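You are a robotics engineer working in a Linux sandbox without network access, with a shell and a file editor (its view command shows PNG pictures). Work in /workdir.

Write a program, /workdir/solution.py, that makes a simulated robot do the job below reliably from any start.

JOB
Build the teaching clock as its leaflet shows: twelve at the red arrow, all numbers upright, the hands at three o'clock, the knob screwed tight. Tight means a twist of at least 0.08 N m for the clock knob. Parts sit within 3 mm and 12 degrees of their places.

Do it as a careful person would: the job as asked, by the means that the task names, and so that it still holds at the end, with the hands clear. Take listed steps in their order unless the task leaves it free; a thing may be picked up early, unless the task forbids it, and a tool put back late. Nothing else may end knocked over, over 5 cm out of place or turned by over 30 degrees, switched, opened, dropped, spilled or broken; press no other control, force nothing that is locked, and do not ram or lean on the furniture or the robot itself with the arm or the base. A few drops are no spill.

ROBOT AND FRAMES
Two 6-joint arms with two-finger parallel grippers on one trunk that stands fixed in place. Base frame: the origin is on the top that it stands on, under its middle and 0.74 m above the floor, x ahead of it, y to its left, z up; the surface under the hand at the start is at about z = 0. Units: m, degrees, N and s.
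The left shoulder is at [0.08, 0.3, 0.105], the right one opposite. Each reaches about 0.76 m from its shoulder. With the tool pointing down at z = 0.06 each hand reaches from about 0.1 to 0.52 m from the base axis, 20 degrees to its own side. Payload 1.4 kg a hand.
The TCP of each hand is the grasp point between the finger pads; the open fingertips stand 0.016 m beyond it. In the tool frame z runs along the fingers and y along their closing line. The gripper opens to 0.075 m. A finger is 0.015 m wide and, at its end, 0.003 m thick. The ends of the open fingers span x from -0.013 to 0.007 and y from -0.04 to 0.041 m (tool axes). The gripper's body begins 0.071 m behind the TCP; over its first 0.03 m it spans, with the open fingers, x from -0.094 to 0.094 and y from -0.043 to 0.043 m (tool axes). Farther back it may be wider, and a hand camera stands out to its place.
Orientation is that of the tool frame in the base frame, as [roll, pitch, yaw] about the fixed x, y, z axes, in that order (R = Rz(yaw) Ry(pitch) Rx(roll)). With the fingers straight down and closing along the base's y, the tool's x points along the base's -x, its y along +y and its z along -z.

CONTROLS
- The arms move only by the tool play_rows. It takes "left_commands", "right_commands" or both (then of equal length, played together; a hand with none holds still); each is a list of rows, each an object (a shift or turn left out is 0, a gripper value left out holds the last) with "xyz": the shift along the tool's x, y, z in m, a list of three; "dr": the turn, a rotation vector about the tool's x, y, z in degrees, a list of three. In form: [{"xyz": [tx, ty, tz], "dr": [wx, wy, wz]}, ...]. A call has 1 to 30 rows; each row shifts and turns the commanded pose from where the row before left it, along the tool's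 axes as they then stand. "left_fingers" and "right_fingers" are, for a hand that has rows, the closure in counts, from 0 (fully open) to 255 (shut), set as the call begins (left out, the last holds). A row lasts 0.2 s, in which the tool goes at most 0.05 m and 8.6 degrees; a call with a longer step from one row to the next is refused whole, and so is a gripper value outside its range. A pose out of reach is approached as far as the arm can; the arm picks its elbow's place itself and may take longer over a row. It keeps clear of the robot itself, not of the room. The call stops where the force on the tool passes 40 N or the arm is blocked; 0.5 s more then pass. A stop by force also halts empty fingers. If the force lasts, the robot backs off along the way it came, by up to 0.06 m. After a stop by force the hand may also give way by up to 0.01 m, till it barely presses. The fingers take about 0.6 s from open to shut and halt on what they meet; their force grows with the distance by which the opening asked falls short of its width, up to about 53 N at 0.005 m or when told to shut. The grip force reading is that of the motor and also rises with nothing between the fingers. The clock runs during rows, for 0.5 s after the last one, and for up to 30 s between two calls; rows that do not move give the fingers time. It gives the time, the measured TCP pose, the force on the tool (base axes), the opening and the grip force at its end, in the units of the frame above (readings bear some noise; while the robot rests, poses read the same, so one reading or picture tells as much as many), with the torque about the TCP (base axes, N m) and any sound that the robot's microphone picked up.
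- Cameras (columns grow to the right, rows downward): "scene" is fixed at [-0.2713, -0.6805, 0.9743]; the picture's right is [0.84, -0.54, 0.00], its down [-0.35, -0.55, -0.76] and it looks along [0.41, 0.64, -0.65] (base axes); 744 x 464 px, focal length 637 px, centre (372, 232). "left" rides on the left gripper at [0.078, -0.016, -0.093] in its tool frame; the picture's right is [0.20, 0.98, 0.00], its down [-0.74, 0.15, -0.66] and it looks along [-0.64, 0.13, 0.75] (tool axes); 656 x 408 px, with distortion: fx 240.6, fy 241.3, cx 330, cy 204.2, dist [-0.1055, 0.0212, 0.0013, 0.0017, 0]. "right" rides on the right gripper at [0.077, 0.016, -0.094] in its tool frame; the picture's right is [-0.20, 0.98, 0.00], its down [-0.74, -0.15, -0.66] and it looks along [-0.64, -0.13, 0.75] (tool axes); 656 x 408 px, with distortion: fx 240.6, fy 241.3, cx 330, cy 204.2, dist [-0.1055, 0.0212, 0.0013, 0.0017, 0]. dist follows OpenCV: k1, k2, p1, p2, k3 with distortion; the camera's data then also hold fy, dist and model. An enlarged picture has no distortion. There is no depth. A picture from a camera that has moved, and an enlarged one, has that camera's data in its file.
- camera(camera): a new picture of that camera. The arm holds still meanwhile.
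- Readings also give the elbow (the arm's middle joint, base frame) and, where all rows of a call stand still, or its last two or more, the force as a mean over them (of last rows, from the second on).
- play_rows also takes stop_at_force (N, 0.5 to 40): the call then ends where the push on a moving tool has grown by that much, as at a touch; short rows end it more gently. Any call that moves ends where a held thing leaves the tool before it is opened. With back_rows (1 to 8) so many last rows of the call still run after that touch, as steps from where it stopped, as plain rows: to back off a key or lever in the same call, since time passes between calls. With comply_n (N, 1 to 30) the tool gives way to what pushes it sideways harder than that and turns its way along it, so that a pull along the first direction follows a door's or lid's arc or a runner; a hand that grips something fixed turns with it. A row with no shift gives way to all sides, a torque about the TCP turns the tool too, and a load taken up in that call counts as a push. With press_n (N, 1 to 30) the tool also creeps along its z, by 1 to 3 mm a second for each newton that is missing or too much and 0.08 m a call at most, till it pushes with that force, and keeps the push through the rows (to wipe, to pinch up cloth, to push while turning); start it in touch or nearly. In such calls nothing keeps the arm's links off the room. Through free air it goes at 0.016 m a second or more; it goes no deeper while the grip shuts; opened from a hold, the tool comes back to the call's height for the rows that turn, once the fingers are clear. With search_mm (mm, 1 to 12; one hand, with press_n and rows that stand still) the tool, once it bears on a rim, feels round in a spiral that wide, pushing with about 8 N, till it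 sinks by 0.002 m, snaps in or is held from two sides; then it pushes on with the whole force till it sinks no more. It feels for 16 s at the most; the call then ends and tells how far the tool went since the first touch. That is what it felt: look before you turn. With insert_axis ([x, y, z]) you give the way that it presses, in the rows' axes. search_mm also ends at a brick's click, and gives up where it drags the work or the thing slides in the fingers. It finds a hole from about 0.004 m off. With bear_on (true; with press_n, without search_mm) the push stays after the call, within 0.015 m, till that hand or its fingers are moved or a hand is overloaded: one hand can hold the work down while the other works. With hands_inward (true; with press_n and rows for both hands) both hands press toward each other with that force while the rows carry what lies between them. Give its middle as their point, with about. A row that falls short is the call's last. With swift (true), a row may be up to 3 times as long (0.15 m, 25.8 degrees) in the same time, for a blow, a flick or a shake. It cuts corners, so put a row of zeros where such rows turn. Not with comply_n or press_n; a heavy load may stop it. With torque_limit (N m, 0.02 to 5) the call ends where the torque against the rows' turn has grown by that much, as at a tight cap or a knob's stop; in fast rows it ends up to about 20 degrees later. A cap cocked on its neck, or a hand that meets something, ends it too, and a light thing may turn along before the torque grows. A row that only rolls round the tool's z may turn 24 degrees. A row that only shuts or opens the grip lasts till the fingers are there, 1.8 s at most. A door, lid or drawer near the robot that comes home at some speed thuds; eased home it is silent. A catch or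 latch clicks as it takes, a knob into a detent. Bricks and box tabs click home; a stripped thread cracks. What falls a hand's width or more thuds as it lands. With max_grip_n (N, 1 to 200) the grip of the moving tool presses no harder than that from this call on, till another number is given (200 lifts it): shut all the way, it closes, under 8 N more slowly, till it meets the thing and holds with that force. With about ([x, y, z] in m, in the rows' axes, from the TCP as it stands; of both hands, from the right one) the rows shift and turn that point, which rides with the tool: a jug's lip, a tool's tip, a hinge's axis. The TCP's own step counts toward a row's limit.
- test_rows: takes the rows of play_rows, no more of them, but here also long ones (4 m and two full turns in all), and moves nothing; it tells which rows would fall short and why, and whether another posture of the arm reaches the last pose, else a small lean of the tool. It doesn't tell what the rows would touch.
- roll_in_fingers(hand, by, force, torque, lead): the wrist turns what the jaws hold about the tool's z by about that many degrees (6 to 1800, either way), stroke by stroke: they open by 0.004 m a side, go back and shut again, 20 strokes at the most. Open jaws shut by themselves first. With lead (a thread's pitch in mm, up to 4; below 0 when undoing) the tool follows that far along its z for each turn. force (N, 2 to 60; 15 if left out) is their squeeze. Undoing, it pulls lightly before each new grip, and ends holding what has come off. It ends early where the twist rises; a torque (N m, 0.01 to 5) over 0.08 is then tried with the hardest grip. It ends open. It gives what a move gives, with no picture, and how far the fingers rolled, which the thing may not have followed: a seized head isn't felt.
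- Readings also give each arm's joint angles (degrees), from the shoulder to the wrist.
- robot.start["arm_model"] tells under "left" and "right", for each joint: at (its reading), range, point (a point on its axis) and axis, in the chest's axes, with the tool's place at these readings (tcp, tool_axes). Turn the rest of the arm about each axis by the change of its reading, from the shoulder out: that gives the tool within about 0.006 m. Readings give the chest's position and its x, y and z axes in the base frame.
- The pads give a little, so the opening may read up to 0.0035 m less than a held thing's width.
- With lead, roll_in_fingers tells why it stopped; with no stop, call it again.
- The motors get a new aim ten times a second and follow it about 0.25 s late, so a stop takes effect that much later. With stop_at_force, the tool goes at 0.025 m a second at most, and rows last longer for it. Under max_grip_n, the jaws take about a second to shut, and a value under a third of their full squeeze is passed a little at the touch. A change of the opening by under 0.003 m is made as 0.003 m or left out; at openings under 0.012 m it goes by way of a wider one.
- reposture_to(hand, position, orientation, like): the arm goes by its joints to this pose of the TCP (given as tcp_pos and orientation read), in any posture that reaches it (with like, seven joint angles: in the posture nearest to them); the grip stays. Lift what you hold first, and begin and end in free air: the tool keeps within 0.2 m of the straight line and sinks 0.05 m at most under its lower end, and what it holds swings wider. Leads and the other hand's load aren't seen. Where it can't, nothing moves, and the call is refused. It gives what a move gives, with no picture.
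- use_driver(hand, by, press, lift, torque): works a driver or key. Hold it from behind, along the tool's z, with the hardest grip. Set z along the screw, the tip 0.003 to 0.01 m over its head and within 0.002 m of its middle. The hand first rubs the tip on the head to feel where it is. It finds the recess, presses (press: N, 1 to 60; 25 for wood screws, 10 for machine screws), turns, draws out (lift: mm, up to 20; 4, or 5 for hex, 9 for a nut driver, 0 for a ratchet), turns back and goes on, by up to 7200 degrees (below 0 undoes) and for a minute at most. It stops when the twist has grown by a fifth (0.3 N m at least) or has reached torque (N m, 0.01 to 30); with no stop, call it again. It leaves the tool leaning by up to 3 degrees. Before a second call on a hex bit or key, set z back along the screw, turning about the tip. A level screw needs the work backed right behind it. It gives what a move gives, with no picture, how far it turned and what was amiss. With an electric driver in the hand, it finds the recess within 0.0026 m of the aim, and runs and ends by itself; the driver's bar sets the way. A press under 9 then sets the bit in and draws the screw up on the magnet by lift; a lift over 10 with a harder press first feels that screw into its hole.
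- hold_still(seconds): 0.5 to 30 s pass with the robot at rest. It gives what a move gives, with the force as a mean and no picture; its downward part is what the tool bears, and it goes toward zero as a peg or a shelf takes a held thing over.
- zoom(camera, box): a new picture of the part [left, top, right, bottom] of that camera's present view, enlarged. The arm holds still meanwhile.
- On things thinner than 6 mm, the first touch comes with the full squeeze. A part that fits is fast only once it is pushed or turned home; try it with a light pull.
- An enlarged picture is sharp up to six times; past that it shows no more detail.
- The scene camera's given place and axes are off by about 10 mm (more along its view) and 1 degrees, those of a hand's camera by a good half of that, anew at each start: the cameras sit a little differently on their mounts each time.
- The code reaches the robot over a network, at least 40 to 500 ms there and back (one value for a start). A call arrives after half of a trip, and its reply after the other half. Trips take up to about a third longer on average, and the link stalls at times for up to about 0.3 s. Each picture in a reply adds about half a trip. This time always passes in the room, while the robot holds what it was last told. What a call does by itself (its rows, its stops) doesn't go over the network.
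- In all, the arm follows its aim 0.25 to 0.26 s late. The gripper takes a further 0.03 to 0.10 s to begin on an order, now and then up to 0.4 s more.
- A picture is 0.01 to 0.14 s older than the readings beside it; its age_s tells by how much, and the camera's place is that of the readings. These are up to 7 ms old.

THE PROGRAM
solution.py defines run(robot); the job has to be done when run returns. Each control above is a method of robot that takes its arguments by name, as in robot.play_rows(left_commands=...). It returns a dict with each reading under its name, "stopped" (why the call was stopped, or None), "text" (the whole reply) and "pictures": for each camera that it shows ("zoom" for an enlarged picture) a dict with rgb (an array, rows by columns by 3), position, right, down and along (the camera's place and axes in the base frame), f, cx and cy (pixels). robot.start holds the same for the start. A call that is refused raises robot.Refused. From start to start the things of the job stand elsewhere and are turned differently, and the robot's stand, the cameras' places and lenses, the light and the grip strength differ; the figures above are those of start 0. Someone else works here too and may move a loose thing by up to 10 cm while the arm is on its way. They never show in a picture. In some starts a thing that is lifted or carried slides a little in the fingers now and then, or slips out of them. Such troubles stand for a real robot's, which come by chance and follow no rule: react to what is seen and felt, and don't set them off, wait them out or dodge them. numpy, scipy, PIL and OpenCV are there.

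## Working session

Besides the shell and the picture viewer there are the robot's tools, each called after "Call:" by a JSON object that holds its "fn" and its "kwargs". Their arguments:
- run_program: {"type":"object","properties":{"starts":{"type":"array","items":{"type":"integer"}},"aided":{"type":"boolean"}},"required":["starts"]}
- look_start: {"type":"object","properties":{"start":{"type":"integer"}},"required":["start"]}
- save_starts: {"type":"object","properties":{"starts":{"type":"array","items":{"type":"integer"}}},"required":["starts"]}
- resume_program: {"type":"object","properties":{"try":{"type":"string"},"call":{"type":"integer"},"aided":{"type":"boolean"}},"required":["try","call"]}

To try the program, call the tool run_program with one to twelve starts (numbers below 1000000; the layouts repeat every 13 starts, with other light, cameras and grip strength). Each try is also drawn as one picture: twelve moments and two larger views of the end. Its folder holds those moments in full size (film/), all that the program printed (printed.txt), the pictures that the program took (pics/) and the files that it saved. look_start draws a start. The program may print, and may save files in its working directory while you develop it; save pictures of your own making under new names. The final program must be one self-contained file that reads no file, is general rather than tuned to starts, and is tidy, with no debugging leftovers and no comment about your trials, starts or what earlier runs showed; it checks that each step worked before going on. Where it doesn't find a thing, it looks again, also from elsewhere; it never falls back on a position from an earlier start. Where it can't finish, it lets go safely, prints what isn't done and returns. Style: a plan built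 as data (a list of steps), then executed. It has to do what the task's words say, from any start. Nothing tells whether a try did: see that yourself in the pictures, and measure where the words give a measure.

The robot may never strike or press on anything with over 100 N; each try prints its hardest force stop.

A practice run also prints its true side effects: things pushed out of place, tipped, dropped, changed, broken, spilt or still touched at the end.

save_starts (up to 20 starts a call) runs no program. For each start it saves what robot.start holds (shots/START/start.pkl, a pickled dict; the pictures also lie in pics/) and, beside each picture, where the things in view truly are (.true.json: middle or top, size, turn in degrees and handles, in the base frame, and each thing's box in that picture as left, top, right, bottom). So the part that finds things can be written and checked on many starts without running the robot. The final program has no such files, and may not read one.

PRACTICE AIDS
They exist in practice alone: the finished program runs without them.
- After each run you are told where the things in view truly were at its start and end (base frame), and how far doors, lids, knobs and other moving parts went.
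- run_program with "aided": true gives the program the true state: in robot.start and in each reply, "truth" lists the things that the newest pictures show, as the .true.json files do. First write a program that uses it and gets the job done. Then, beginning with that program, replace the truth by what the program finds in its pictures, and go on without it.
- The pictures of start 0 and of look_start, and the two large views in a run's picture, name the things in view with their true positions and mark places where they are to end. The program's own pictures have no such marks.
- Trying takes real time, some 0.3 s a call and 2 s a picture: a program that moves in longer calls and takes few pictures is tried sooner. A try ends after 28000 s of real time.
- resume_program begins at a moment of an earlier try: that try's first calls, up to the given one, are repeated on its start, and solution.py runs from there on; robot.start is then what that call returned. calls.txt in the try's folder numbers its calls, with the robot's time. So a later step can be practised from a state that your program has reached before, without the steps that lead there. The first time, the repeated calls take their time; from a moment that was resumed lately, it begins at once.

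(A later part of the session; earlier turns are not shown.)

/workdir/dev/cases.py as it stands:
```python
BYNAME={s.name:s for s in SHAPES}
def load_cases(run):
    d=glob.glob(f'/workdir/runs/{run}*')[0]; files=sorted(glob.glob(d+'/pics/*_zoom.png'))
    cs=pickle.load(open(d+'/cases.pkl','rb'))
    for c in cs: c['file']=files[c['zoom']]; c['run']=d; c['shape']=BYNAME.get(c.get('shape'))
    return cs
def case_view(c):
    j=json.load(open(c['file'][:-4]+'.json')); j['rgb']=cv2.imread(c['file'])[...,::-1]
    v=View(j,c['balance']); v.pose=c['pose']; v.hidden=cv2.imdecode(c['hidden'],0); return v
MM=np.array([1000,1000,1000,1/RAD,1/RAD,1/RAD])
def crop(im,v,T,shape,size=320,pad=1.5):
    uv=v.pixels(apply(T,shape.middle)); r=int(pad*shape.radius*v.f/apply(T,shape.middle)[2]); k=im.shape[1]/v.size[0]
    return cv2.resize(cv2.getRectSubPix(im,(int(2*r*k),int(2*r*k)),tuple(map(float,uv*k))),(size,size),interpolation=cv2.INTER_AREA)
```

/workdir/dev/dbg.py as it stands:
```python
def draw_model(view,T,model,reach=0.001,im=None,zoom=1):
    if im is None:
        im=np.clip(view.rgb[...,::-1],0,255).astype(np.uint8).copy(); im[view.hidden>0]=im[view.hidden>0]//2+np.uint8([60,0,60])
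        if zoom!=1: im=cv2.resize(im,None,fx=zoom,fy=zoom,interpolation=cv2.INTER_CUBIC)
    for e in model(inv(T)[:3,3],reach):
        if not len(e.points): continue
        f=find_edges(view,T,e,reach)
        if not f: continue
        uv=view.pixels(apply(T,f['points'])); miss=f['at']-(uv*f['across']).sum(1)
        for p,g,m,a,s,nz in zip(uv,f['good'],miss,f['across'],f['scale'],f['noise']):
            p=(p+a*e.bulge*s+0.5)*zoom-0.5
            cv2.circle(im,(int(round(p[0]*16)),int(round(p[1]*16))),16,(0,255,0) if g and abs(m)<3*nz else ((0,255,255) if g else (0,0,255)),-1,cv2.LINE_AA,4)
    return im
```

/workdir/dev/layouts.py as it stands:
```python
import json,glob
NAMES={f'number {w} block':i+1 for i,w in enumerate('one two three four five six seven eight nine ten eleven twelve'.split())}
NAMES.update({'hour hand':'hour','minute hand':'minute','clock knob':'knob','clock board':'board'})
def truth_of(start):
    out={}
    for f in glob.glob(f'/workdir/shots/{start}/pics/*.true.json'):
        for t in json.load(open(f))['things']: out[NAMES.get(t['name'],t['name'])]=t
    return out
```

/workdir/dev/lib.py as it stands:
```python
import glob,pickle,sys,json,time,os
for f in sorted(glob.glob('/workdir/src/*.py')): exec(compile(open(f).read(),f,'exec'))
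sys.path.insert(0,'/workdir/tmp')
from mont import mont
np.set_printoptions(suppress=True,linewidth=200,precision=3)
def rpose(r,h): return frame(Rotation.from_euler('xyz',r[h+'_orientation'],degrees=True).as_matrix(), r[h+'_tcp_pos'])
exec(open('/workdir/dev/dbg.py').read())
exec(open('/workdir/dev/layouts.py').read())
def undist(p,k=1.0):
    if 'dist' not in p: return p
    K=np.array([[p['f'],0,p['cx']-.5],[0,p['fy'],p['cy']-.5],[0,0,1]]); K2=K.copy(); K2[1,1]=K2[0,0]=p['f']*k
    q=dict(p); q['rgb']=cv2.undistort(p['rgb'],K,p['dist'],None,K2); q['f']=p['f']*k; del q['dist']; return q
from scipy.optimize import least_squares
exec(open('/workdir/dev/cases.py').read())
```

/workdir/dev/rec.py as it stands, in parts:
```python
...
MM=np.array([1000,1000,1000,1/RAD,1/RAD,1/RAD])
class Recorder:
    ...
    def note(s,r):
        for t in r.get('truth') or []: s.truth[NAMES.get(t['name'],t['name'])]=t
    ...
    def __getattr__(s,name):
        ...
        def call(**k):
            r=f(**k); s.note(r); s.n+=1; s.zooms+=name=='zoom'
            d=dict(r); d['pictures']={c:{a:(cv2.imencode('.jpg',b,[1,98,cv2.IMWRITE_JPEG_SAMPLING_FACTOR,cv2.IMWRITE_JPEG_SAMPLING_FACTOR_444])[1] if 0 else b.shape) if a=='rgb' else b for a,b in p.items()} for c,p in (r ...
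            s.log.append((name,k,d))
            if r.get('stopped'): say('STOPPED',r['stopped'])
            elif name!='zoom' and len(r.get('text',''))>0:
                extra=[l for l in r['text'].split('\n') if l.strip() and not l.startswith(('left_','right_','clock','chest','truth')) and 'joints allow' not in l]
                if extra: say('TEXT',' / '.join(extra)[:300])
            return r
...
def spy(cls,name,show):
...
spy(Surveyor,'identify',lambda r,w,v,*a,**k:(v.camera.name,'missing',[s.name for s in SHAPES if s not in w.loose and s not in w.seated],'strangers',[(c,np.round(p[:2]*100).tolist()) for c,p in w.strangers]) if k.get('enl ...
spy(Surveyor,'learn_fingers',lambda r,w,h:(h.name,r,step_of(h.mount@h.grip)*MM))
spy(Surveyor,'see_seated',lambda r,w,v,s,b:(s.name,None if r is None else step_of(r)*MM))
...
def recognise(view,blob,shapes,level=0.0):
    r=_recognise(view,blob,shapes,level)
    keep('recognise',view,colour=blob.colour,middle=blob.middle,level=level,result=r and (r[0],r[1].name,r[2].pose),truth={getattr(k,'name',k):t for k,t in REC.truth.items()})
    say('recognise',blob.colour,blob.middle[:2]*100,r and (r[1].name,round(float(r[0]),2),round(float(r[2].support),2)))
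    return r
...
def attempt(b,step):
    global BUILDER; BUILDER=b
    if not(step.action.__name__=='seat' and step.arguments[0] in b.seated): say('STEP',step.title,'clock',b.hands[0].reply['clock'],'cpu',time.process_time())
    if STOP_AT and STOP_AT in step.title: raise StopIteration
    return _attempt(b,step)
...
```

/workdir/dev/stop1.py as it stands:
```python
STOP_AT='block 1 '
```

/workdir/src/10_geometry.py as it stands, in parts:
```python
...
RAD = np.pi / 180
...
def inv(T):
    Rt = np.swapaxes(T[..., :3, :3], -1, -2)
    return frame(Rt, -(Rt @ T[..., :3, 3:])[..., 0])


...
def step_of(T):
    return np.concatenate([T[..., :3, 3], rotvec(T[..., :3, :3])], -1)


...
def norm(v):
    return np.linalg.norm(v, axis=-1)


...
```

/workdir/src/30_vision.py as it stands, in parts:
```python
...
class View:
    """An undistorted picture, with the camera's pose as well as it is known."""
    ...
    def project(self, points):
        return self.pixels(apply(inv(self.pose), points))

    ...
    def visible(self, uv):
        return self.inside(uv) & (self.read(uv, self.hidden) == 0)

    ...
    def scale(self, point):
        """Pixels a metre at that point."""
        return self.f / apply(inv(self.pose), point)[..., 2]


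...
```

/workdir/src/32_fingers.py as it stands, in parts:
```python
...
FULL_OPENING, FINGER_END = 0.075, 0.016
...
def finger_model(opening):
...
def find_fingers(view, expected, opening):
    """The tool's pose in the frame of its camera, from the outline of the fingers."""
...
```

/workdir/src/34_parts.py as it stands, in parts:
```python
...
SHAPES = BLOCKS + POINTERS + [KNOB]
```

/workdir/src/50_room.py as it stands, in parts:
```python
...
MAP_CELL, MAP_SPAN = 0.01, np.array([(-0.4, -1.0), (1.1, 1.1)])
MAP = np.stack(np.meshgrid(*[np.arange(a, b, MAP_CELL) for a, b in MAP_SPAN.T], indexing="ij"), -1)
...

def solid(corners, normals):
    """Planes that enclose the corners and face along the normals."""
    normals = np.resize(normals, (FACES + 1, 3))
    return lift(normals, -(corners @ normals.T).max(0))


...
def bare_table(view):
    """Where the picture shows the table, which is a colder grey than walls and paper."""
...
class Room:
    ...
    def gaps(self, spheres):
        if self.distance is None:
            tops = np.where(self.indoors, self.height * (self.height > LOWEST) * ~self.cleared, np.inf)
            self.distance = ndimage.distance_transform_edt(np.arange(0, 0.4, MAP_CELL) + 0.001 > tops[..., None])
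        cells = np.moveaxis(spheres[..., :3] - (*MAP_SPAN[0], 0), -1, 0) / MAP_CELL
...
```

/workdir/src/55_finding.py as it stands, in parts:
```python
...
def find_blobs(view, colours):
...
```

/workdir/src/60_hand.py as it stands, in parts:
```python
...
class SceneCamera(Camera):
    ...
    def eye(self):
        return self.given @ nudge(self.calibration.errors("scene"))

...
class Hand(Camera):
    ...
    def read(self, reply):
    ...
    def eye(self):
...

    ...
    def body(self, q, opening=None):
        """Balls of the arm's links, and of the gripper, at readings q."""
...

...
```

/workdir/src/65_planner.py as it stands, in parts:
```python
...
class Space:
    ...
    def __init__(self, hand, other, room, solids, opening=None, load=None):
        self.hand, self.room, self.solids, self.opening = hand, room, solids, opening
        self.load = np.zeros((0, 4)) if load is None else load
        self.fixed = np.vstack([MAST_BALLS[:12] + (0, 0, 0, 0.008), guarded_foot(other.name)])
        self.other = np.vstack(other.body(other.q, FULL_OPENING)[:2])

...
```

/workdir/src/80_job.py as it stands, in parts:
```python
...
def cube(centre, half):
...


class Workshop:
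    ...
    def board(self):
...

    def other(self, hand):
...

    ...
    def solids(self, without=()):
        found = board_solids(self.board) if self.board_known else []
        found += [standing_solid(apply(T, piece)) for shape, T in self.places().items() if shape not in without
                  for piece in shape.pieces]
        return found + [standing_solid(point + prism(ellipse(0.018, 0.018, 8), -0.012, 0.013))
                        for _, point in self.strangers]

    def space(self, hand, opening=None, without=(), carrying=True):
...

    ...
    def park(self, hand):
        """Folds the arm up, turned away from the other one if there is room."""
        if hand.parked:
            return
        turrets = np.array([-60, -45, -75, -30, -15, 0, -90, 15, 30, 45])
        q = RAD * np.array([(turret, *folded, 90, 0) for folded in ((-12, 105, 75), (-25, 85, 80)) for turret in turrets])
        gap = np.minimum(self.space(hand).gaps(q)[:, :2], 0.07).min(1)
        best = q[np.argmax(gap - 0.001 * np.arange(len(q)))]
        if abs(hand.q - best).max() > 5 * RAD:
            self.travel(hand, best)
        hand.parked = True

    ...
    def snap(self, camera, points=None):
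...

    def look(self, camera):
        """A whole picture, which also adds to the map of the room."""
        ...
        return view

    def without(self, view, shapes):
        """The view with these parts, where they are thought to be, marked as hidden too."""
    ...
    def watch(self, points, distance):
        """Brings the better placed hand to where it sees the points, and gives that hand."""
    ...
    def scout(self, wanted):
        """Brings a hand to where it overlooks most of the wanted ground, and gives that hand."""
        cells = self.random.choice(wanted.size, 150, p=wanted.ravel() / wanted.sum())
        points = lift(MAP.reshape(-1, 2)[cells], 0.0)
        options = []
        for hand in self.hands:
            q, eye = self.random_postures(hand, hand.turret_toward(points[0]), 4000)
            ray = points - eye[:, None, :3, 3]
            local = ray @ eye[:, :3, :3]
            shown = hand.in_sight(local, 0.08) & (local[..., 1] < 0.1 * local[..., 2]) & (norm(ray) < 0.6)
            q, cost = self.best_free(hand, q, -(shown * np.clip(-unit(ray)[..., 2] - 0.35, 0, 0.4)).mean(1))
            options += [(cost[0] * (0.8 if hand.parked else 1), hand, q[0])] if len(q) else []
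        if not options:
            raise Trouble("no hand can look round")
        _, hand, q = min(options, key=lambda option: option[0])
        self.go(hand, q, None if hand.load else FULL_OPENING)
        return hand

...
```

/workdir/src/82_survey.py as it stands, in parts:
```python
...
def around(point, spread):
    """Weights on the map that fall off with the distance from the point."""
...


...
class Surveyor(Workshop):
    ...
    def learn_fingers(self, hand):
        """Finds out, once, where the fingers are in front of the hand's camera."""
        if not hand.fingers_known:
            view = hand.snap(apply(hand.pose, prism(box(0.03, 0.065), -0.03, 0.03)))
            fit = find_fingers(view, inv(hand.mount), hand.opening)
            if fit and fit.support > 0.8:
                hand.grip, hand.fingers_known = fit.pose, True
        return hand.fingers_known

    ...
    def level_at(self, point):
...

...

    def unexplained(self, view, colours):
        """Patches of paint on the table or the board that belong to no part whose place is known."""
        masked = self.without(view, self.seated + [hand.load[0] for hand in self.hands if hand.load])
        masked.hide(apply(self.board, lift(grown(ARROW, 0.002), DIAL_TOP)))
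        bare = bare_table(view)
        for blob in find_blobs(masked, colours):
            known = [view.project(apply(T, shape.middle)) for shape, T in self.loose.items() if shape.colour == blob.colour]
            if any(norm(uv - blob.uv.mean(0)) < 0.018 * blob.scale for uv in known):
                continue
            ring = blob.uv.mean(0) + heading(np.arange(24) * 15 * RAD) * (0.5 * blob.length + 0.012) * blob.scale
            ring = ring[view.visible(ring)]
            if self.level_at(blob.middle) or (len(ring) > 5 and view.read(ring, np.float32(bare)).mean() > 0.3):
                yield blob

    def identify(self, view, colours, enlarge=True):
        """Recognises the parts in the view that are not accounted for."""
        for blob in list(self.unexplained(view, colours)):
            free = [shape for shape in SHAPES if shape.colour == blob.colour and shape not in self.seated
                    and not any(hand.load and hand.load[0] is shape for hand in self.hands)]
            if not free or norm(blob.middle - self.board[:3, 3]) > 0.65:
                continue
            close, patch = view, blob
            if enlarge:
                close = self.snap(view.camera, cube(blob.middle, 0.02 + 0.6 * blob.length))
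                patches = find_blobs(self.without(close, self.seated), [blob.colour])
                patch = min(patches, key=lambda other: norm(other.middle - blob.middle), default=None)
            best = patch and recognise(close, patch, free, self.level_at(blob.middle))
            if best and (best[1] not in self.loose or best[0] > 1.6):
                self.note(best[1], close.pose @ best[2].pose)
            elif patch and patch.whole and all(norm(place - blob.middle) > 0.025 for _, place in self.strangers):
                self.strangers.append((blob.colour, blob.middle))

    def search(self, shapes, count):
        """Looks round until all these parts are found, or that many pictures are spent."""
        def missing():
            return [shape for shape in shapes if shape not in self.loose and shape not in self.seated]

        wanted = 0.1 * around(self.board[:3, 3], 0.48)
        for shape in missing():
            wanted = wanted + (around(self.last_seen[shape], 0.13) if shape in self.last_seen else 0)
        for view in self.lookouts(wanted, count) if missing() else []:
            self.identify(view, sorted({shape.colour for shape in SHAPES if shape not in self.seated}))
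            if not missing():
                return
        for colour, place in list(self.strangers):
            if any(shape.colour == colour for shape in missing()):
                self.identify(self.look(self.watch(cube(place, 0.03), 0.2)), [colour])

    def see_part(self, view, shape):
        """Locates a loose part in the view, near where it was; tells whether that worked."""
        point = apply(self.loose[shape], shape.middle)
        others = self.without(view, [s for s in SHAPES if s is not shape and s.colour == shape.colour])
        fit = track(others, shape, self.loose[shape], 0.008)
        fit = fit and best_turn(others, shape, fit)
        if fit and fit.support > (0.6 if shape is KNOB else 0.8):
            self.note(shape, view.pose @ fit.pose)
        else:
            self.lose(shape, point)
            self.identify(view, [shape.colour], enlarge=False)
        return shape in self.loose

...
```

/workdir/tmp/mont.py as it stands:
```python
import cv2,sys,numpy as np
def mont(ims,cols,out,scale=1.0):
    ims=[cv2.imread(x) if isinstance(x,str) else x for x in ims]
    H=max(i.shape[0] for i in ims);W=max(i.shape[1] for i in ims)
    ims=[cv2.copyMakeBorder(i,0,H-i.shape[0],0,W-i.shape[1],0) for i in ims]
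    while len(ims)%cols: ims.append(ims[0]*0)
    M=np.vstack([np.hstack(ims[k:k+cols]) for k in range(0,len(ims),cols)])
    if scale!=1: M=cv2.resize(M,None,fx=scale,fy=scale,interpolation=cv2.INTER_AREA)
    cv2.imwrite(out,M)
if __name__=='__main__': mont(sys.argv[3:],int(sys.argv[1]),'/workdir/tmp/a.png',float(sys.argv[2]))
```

```bash
cd /workdir; head -105 runs/017_start0/trace.txt | cut -c1-230
```

```text
[0] STEP lift the arms clock 0.0 cpu 0.72
[1] look scene
[2] look left
[3] look right
[4] follow left 2 q [ 0. -5. 76. 79. 90.  0.] miss [ 0.3  0.7 -2.1]
[5] follow right 2 q [ 0. -5. 74. 82. 90.  0.] miss [ 1.1  0.  -3.2]
[6] look scene
[7] follow left 2 q [  0. -12. 105.  75.  90.   0.] miss [-0.9 -1.6 -0.5]
[8] follow right 2 q [-30. -25.  85.  80.  91.   1.] miss [ 2.  -1.6 -1.3]
[8] STEP find the board clock 6.9 cpu 1.16
[9] look scene
[10] see_board scene sup 0.9 307 surprise 0.49 board [311.2 122.4 -93.4]
[10] STEP set the left camera by the board clock 6.9 cpu 1.86
[11] follow left 2 q [ -2. -14. 103.  67.  53.  68.] miss [-0.5  0.7 -0.1]
[12] learn_fingers left True [-3.2 -0.8  2.1  0.1  0.1 -0. ]
[13] see_board left sup 0.96 499 surprise 1.2 board [303.9 128.1 -93. ]
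[14] look left
[15] follow left 2 q [  54.  -16.  114.   74.   99. -103.] miss [ 0.3 -0.1  0.5]
[15] learn_fingers left True [-3.2 -0.8  2.1  0.1  0.1 -0. ]
[16] see_board left sup 0.99 513 surprise 2.23 board [297.2 128.1 -92.8]
[17] look left
[18] follow left 2 q [ 72.  11. 106.  68. 128. -73.] miss [ 1.9  0.3 -0.4]
[18] learn_fingers left True [-3.2 -0.8  2.1  0.1  0.1 -0. ]
[19] see_board left sup 0.96 467 surprise 0.28 board [238.5 125.1 -84.6]
[20] look left
[21] follow left 2 q [ 42.  -1. 100.  79.  90.  32.] miss [-0.1 -0.1 -0.2]
[21] learn_fingers left True [-3.2 -0.8  2.1  0.1  0.1 -0. ]
[22] see_board left sup 0.98 521 surprise 0.45 board [218.7 122.9 -82.6]
[23] follow left 2 q [ 32. -19. 123.  42.  76.  75.] miss [-0.8 -1.1 -0.1]
[23] learn_fingers left True [-3.2 -0.8  2.1  0.1  0.1 -0. ]
[24] see_board left sup 0.97 465 surprise 0.93 board [219.  122.5 -82.7]
[24] STEP set the right camera by the board clock 32.9 cpu 4.9
[25] follow left 2 q [ 45. -12. 105.  75.  90.   0.] miss [ 1.4 -2.1  0.2]
[26] TEXT every row is in reach
[27] follow right 2 q [ 47. -13. 107.  43.  62.  89.] miss [-3.   2.2  2.2]
[28] learn_fingers right False [ 0.  0. -0.  0.  0.  0.]
[29] TEXT every row is in reach
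[30] follow right 3 q [37. 23. 97. 83. 47. 73.] miss [-0.3 -1.2 -0.7]
[31] learn_fingers right False [ 0.  0. -0.  0.  0.  0.]
[32] TEXT right hand out of reach, approached as far as the arm can: row 14 (row 14: the arm would meet the other arm; short by 0.004 m and 7.0 degrees)
[32] follow right 3 q [ 59.   8. 100.  82.  64.   6.] miss [-54.8 -88.1   5.3]
[32] TROUBLE the right arm does not get there: out of reach
[33] follow right 2 q [35. 14. 88. 81. 48. 72.] miss [-0.4 -1.2 -0.4]
[34] learn_fingers right False [ 0.  0. -0.  0.  0.  0.]
[35] follow right 2 q [ 41.  -1. 118.  23.  60.  84.] miss [0.5 0.1 1.5]
[36] learn_fingers right False [ 0.  0. -0.  0.  0.  0.]
[38] follow right 3 q [  88.   -4.  120.   45.  132. -106.] miss [ 2.9 -2.3  0.6]
[39] learn_fingers right False [ 0.  0. -0.  0.  0.  0.]
[40] follow right 2 q [  95.   -1.   90.   83.  127. -102.] miss [ 0.1 -1.3  1.3]
[41] learn_fingers right False [ 0.  0. -0.  0.  0.  0.]
[43] follow right 2 q [ 64.  -3. 107.  65.  70. 106.] miss [ 0.8 -0.1 -1.6]
[44] learn_fingers right True [  5.6  -2.7 -12.7   0.2   0.1  -0.3]
[45] see_board right sup 0.93 423 surprise 7.39 board [226.5 121.7 -82.4]
[46] look right
[47] TEXT every row is in reach
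[48] follow right 3 q [ 80.   8.  82.  70. 108.  -7.] miss [ 0.5  0.4 -0.2]
[48] learn_fingers right True [  5.6  -2.7 -12.7   0.2   0.1  -0.3]
[49] see_board right sup 1.0 587 surprise 1.84 board [227.2 124.3 -82.2]
[50] look right
[51] TEXT right hand out of reach, approached as far as the arm can: row 11 (row 11: the arm would meet the other arm; short by 0.006 m and 4.0 degrees)
[51] follow right 2 q [ 81.   9.  63.  79. 108.  68.] miss [  3.3 -12.7 -40.8]
[51] TROUBLE the right arm does not get there: out of reach
[52] TEXT every row is in reach
[53] follow right 4 q [ 41.  -3. 114.  36.  56.  94.] miss [-1.4  0.  -0.2]
[53] learn_fingers right True [  5.6  -2.7 -12.7   0.2   0.1  -0.3]
[54] see_board right sup 0.91 452 surprise 2.65 board [227.7 124.8 -82.2]
[55] look right
[56] TEXT every row is in reach
[57] follow right 2 q [37.  8. 94. 68. 57. 94.] miss [-1.5 -1.6  1. ]
[57] learn_fingers right True [  5.6  -2.7 -12.7   0.2   0.1  -0.3]
[58] see_board right sup 0.74 352 surprise 3.09 board [227.3 124.8 -82.2]
[59] look right
[61] follow right 3 q [ 86.  -1. 110.  60. 113. -84.] miss [ 0.4 -0.6 -0.2]
[61] learn_fingers right True [  5.6  -2.7 -12.7   0.2   0.1  -0.3]
[62] see_board right sup 0.97 550 surprise 0.48 board [227.1 124.8 -82.2]
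[63] look right
[64] TEXT every row is in reach
[66] follow right 3 q [ 87.  -9. 109.  43. 124. 104.] miss [0.5 1.6 2.2]
[66] learn_fingers right True [  5.6  -2.7 -12.7   0.2   0.1  -0.3]
[67] see_board right sup 0.99 593 surprise 3.89 board [226.5 125.3 -82.2]
[68] follow right 3 q [ 97.   8.  69.  73. 126. -81.] miss [-2.6  0.4 -0.7]
[68] learn_fingers right True [  5.6  -2.7 -12.7   0.2   0.1  -0.3]
[69] see_board right sup 0.86 358 surprise 0.89 board [226.6 125.4 -82.2]
[69] STEP look for the parts clock 36.7 cpu 11.93
[70] look right
[71] recognise blue [15.7 -5.1] ('block 5', 1.84, 0.99)
[71] note block 5 err [ 1.5  0.5 -7.3] yaw 2 tilt 0 0
[72] recognise orange [ 5.9 10.3] ('block 8', 1.83, 1.0)
[72] note block 8 err [-0.5  0.7 -3.1] yaw 1 tilt 0 0
[73] recognise orange [-11.2  -5.8] None
[74] recognise red [18.4 43.5] ('hour hand', 1.83, 0.97)
[74] note hour hand err [-6.   2.3 -1.3] yaw 0 tilt 0 0
[75] recognise red [13.7 25.8] ('block 7', 1.95, 0.98)
[75] note block 7 err [-3.   2.5 -3.6] yaw 1 tilt 0 0
[75] identify right missing ['block 1', 'block 2', 'block 3', 'block 4', 'block 6', 'block 9', 'block 10', 'block 11', 'block 12', 'minute hand', 'knob'] strangers []
[76] follow right 3 q [ 45. -12. 105.  75.  90.  -1.] miss [ 1.3 -1.5  0.3]
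[77] look scene
[78] recognise blue [20.4 51.9] ('block 11', 1.44, 0.91)
[78] note block 11 err [-2.8  0.7 -0.2] yaw -38 tilt 180 0
[79] recognise blue [ 32.8 -25.1] ('minute hand', 1.83, 0.98)
[79] note minute hand err [ 3.5  4.7 -1.3] yaw 0 tilt 0 0
[80] recognise blue [ 19.5 -30.7] None
[81] recognise purple [23.5 61.5] ('block 12', 1.97, 0.98)
[81] note block 12 err [-3.1  5.5 -4.3] yaw 1 tilt 0 0
[82] recognise red [ 47.3 -20.3] ('block 1', 1.98, 1.0)
```

View /workdir/runs/017_start0/film.png

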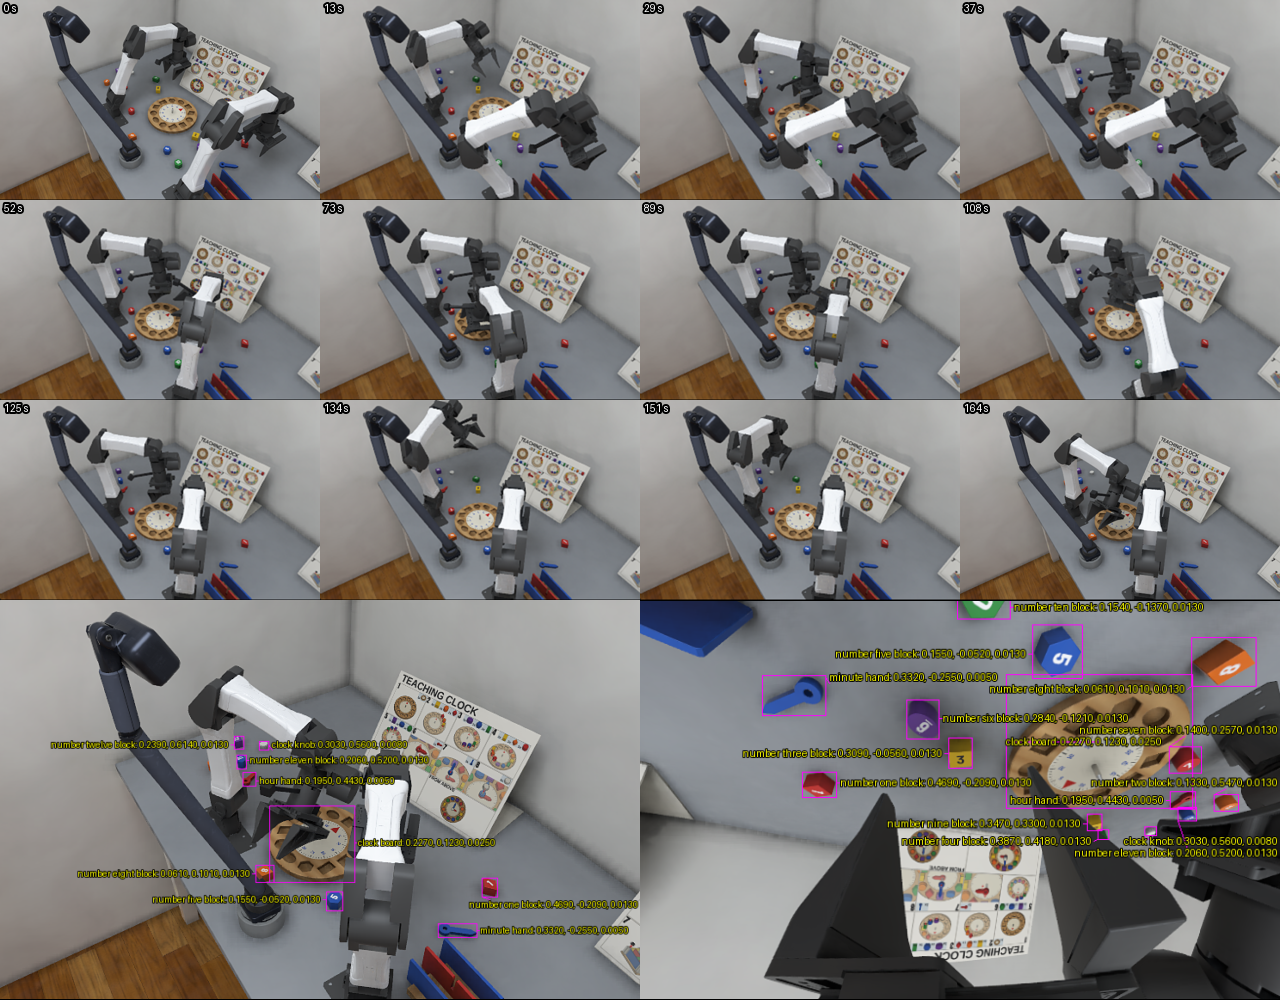

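```bash
cd /workdir; cat > tmp/f1.py <<'E'
exec(open('/workdir/dev/lib.py').read())
d='/workdir/runs/017_start0'; st,log=pickle.load(open(d+'/log.pkl','rb')); files=sorted(glob.glob(d+'/pics/*_zoom.png'))
zi=np.cumsum([l[0]=='zoom' for l in log])-1
mount=inv(rpose(st,'right'))@View(st['pictures']['right']).given
ims=[]
for n in (28,31,34,39,44):
    f=files[zi[n-1]]; j=json.load(open(f[:-4]+'.json')); j['rgb']=cv2.imread(f)[...,::-1]; v=View(j)
    fit=find_fingers(v,inv(mount),0.075); print(n,fit and (fit.support,step_of(mount@fit.pose)*MM))
    ims.append(draw_model(v,fit.pose,finger_model(0.075)))
for c in load_cases('017'):
    if c['kind']=='recognise' and c['colour']=='green' and not c['result']: 
        v=case_view(c); ims.append(draw_model(v,np.eye(4),lambda e,r:[]))
mont(ims,3,'tmp/a.png',0.7)
E
python tmp/f1.py
```

```text
28 (np.float64(0.49953183520599254), array([  5.632,  -2.817, -12.44 ,   0.311,   0.018,  -0.349]))
31 (np.float64(0.7717696629213482), array([  5.576,  -2.818, -12.335,   0.403,   0.077,  -0.393]))
34 (np.float64(0.791198501872659), array([  5.625,  -2.756, -12.262,   0.321,   0.113,  -0.341]))
39 (np.float64(0.7216760299625467), array([  5.649,  -2.928, -12.143,   0.456,   0.098,  -0.545]))
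44 (np.float64(0.8155430711610485), array([  5.647,  -2.721, -12.736,   0.219,   0.1  ,  -0.256]))
```

View /workdir/tmp/a.png

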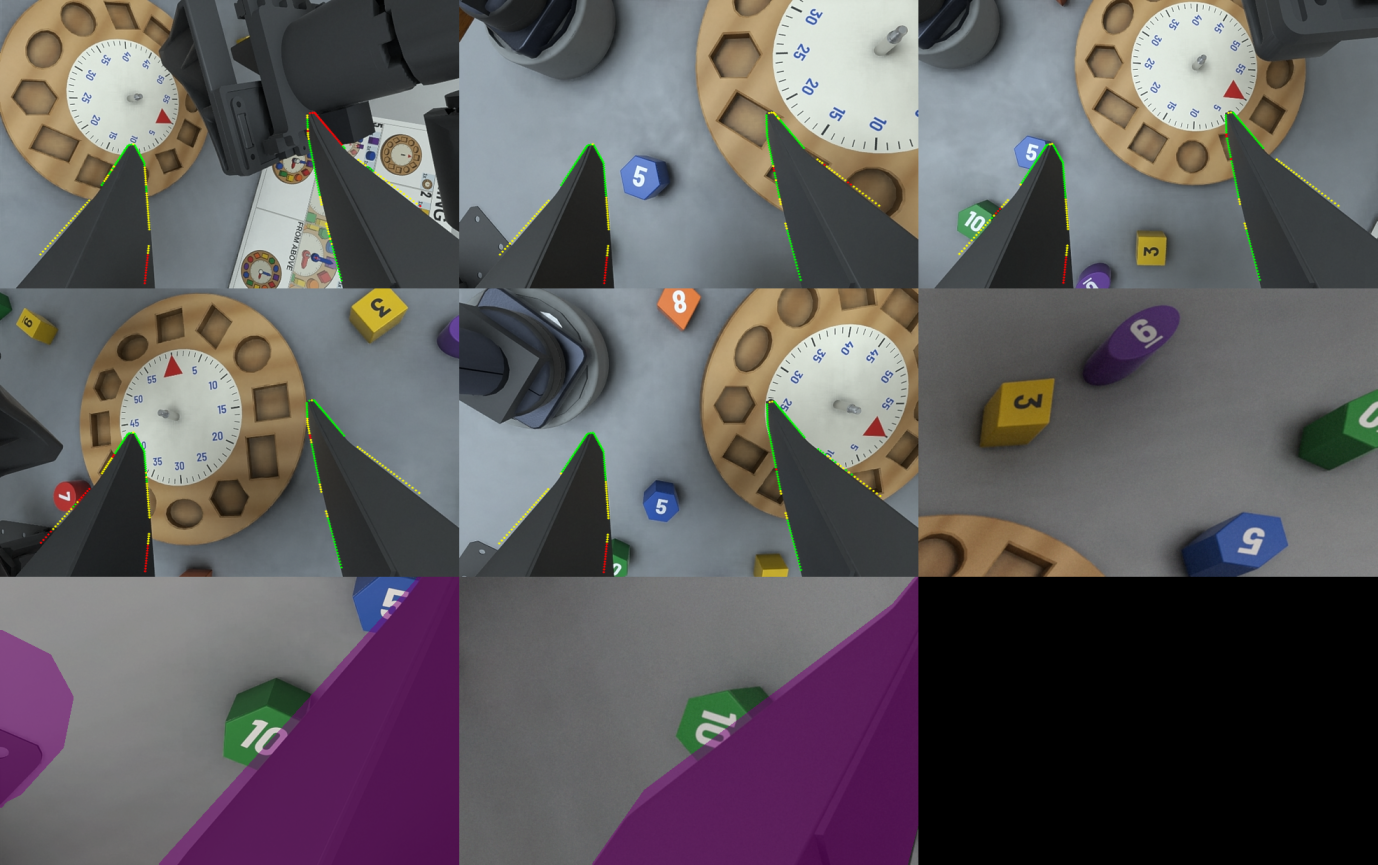

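```bash
cd /workdir; python - <<'E'
def sub(p,a,b):
    s=open(p).read(); assert a in s,(p,a); open(p,'w').write(s.replace(a,b))
J='src/80_job.py'; S='src/82_survey.py'
sub(J,'''        turrets = np.array([-60, -45, -75, -30, -15, 0, -90, 15, 30, 45])
        q = RAD * np.array([(turret, *folded, 90, 0) for folded in ((-12, 105, 75), (-25, 85, 80)) for turret in turrets])
        gap = np.minimum(self.space(hand).gaps(q)[:, :2], 0.07).min(1)
        best = q[np.argmax(gap - 0.001 * np.arange(len(q)))]
''','''        q = RAD * np.array([(turret, *folded, 90, 0) for turret in (-60, -45, -30, -15, 0, 15)
                            for folded in ((-12, 105, 75), (-22, 90, 80), (-22, 70, 80))])
        gap = np.minimum(self.space(hand).gaps(q)[:, :2], 0.045).min(1)
        best = q[np.argmax(gap - 0.0008 * np.arange(len(q)))]
''')
sub('src/65_planner.py','self.other = np.vstack(other.body(other.q, FULL_OPENING)[:2])','self.other = np.vstack(other.body(other.q, FULL_OPENING)[:2]) + (0, 0, 0, 0.025)')
sub(J,"(local[..., 1] < 0.1 * local[..., 2])","(local[..., 1] < -0.12 * local[..., 2])")
sub(J,'''                        for _, point in self.strangers]''','''                        for colour, point in self.strangers if colour != "grey"]''')
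sub(S,"fit.support > 0.8:\n                hand.grip","fit.support > 0.68:\n                hand.grip")
s=open(S).read()
a=s.index('    def identify('); b=s.index('    def see_part(')
s=s[:a]+'''    def identify(self, view, colours, enlarge=True):
        """Recognises the parts in the view that are not accounted for."""
        bare = np.float32(bare_table(view))
        self.strangers = [(colour, place) for colour, place in self.strangers
                          if view.read(view.project(place + 0.006 * np.eye(3)), bare).min() < 1
                          or not view.visible(view.project(place)) or view.scale(place) < 0]
        for blob in list(self.unexplained(view, bare, colours)):
            free = [shape for shape in SHAPES if shape.colour == blob.colour and shape not in self.seated
                    and not any(hand.load and hand.load[0] is shape for hand in self.hands)]
            if not free or norm(blob.middle - self.board[:3, 3]) > 0.65:
                continue
            close, patch = view, blob
            if enlarge and blob.whole:
                close = self.snap(view.camera, cube(blob.middle, 0.02 + 0.6 * blob.length))
                patches = find_blobs(self.without(close, self.seated), [blob.colour])
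                patch = min(patches, key=lambda other: norm(other.middle - blob.middle), default=None)
            if not patch:
                continue
            best = (patch.whole or not enlarge) and recognise(close, patch, free, self.level_at(blob.middle))
            if best and (best[1] not in self.loose or best[0] > 1.6):
                self.note(best[1], close.pose @ best[2].pose)
            elif all(norm(place - blob.middle) > 0.025 for _, place in self.strangers):
                self.strangers.append((blob.colour, blob.middle))

    def search(self, shapes, count):
        """Looks round, and more closely at strangers, until these parts are found or the lookouts are spent."""
        def missing():
            return [shape for shape in shapes if shape not in self.loose and shape not in self.seated]

        wanted = 0.1 * around(self.board[:3, 3], 0.48)
        for shape in missing():
            wanted = wanted + (around(self.last_seen[shape], 0.13) if shape in self.last_seen else 0)
        lookouts, visited = self.lookouts(wanted, count), []
        for number in range(2 * count):
            if not missing():
                return
            leads = [place for colour, place in self.strangers if any(shape.colour == colour for shape in missing())
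                     and all(norm(place - earlier) > 0.03 for earlier in visited)]
            if leads and (number >= 3 or len(shapes) == 1):
                visited.append(max(leads, key=lambda place: wanted[cell_of(place)]))
                view = self.look(self.watch(cube(visited[-1], 0.03), 0.22))
            else:
                view = next(lookouts, None)
            if view:
                self.identify(view, sorted({shape.colour for shape in SHAPES if shape not in self.loose}))

'''+s[b:]
s=s.replace('''    def unexplained(self, view, colours):''','''    def unexplained(self, view, bare, colours):''').replace('''        bare = bare_table(view)
        for blob in find_blobs(masked''','''        for blob in find_blobs(masked''').replace("view.read(ring, np.float32(bare))","view.read(ring, bare)")
open(S,'w').write(s)
sub('src/50_room.py','''def solid(corners, normals):''','''def cell_of(point):
    return tuple(np.clip((point[:2] - MAP_SPAN[0]) / MAP_CELL + 0.5, 0, np.array(MAP.shape[:2]) - 1).astype(int))


def solid(corners, normals):''')
sub('dev/rec.py',"'clock',b.hands[0].reply['clock']","'clock',max(h.reply['clock'] for h in b.hands)")
sub('dev/rec.py',"and 'joints allow' not in l]","and 'joints allow' not in l and 'every row' not in l]")
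sub('dev/rec.py',"spy(Surveyor,'learn_fingers',lambda r,w,h:(h.name,r,step_of(h.mount@h.grip)*MM))","spy(Surveyor,'learn_fingers',lambda r,w,h:(h.name,r,step_of(h.mount@h.grip)*MM) if not h.calibrated else None)")
E
python dev/build.py dev/rec.py dev/stop1.py
cat > tmp/room.py <<'E'
exec(open('/workdir/dev/lib.py').read())
ims=[]
for run in sys.argv[1:]:
  for d in sorted(glob.glob(f'/workdir/runs/{run}*')):
    r=pickle.load(open(d+'/room.pkl','rb')); h=r['height']
    im=cv2.applyColorMap(np.uint8(h/0.28*255),cv2.COLORMAP_JET); im[h==0]=(200,200,200); im[(h==0)&~r['table']]=(140,160,190); im[r['cleared']]=(im[r['cleared']]*0.5+127).astype(np.uint8); im[~r['indoors']]=0
    im=cv2.resize(im[::-1,::-1],None,fx=2,fy=2,interpolation=cv2.INTER_NEAREST).copy()
    def P(x,y): return (int((MAP_SPAN[1,1]-y)*200),int((MAP_SPAN[1,0]-x)*200))
    for p in ((0.06,0.3),(0.06,-0.3),(0,0)): cv2.circle(im,P(*p),8,(0,0,0),2)
    n=int(d.split('start')[-1])%13; n=22 if n==9 else n
    for k,t in truth_of(n).items(): cv2.circle(im,P(*t['centre'][:2]),25 if k=='board' else 3,(255,0,255),1)
    cv2.putText(im,d.split('/')[-1],(5,15),0,0.5,(255,255,255)); ims.append(im)
mont(ims,min(4,len(ims)),'/workdir/tmp/a.png')
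E
```

```text
2734 lines
```

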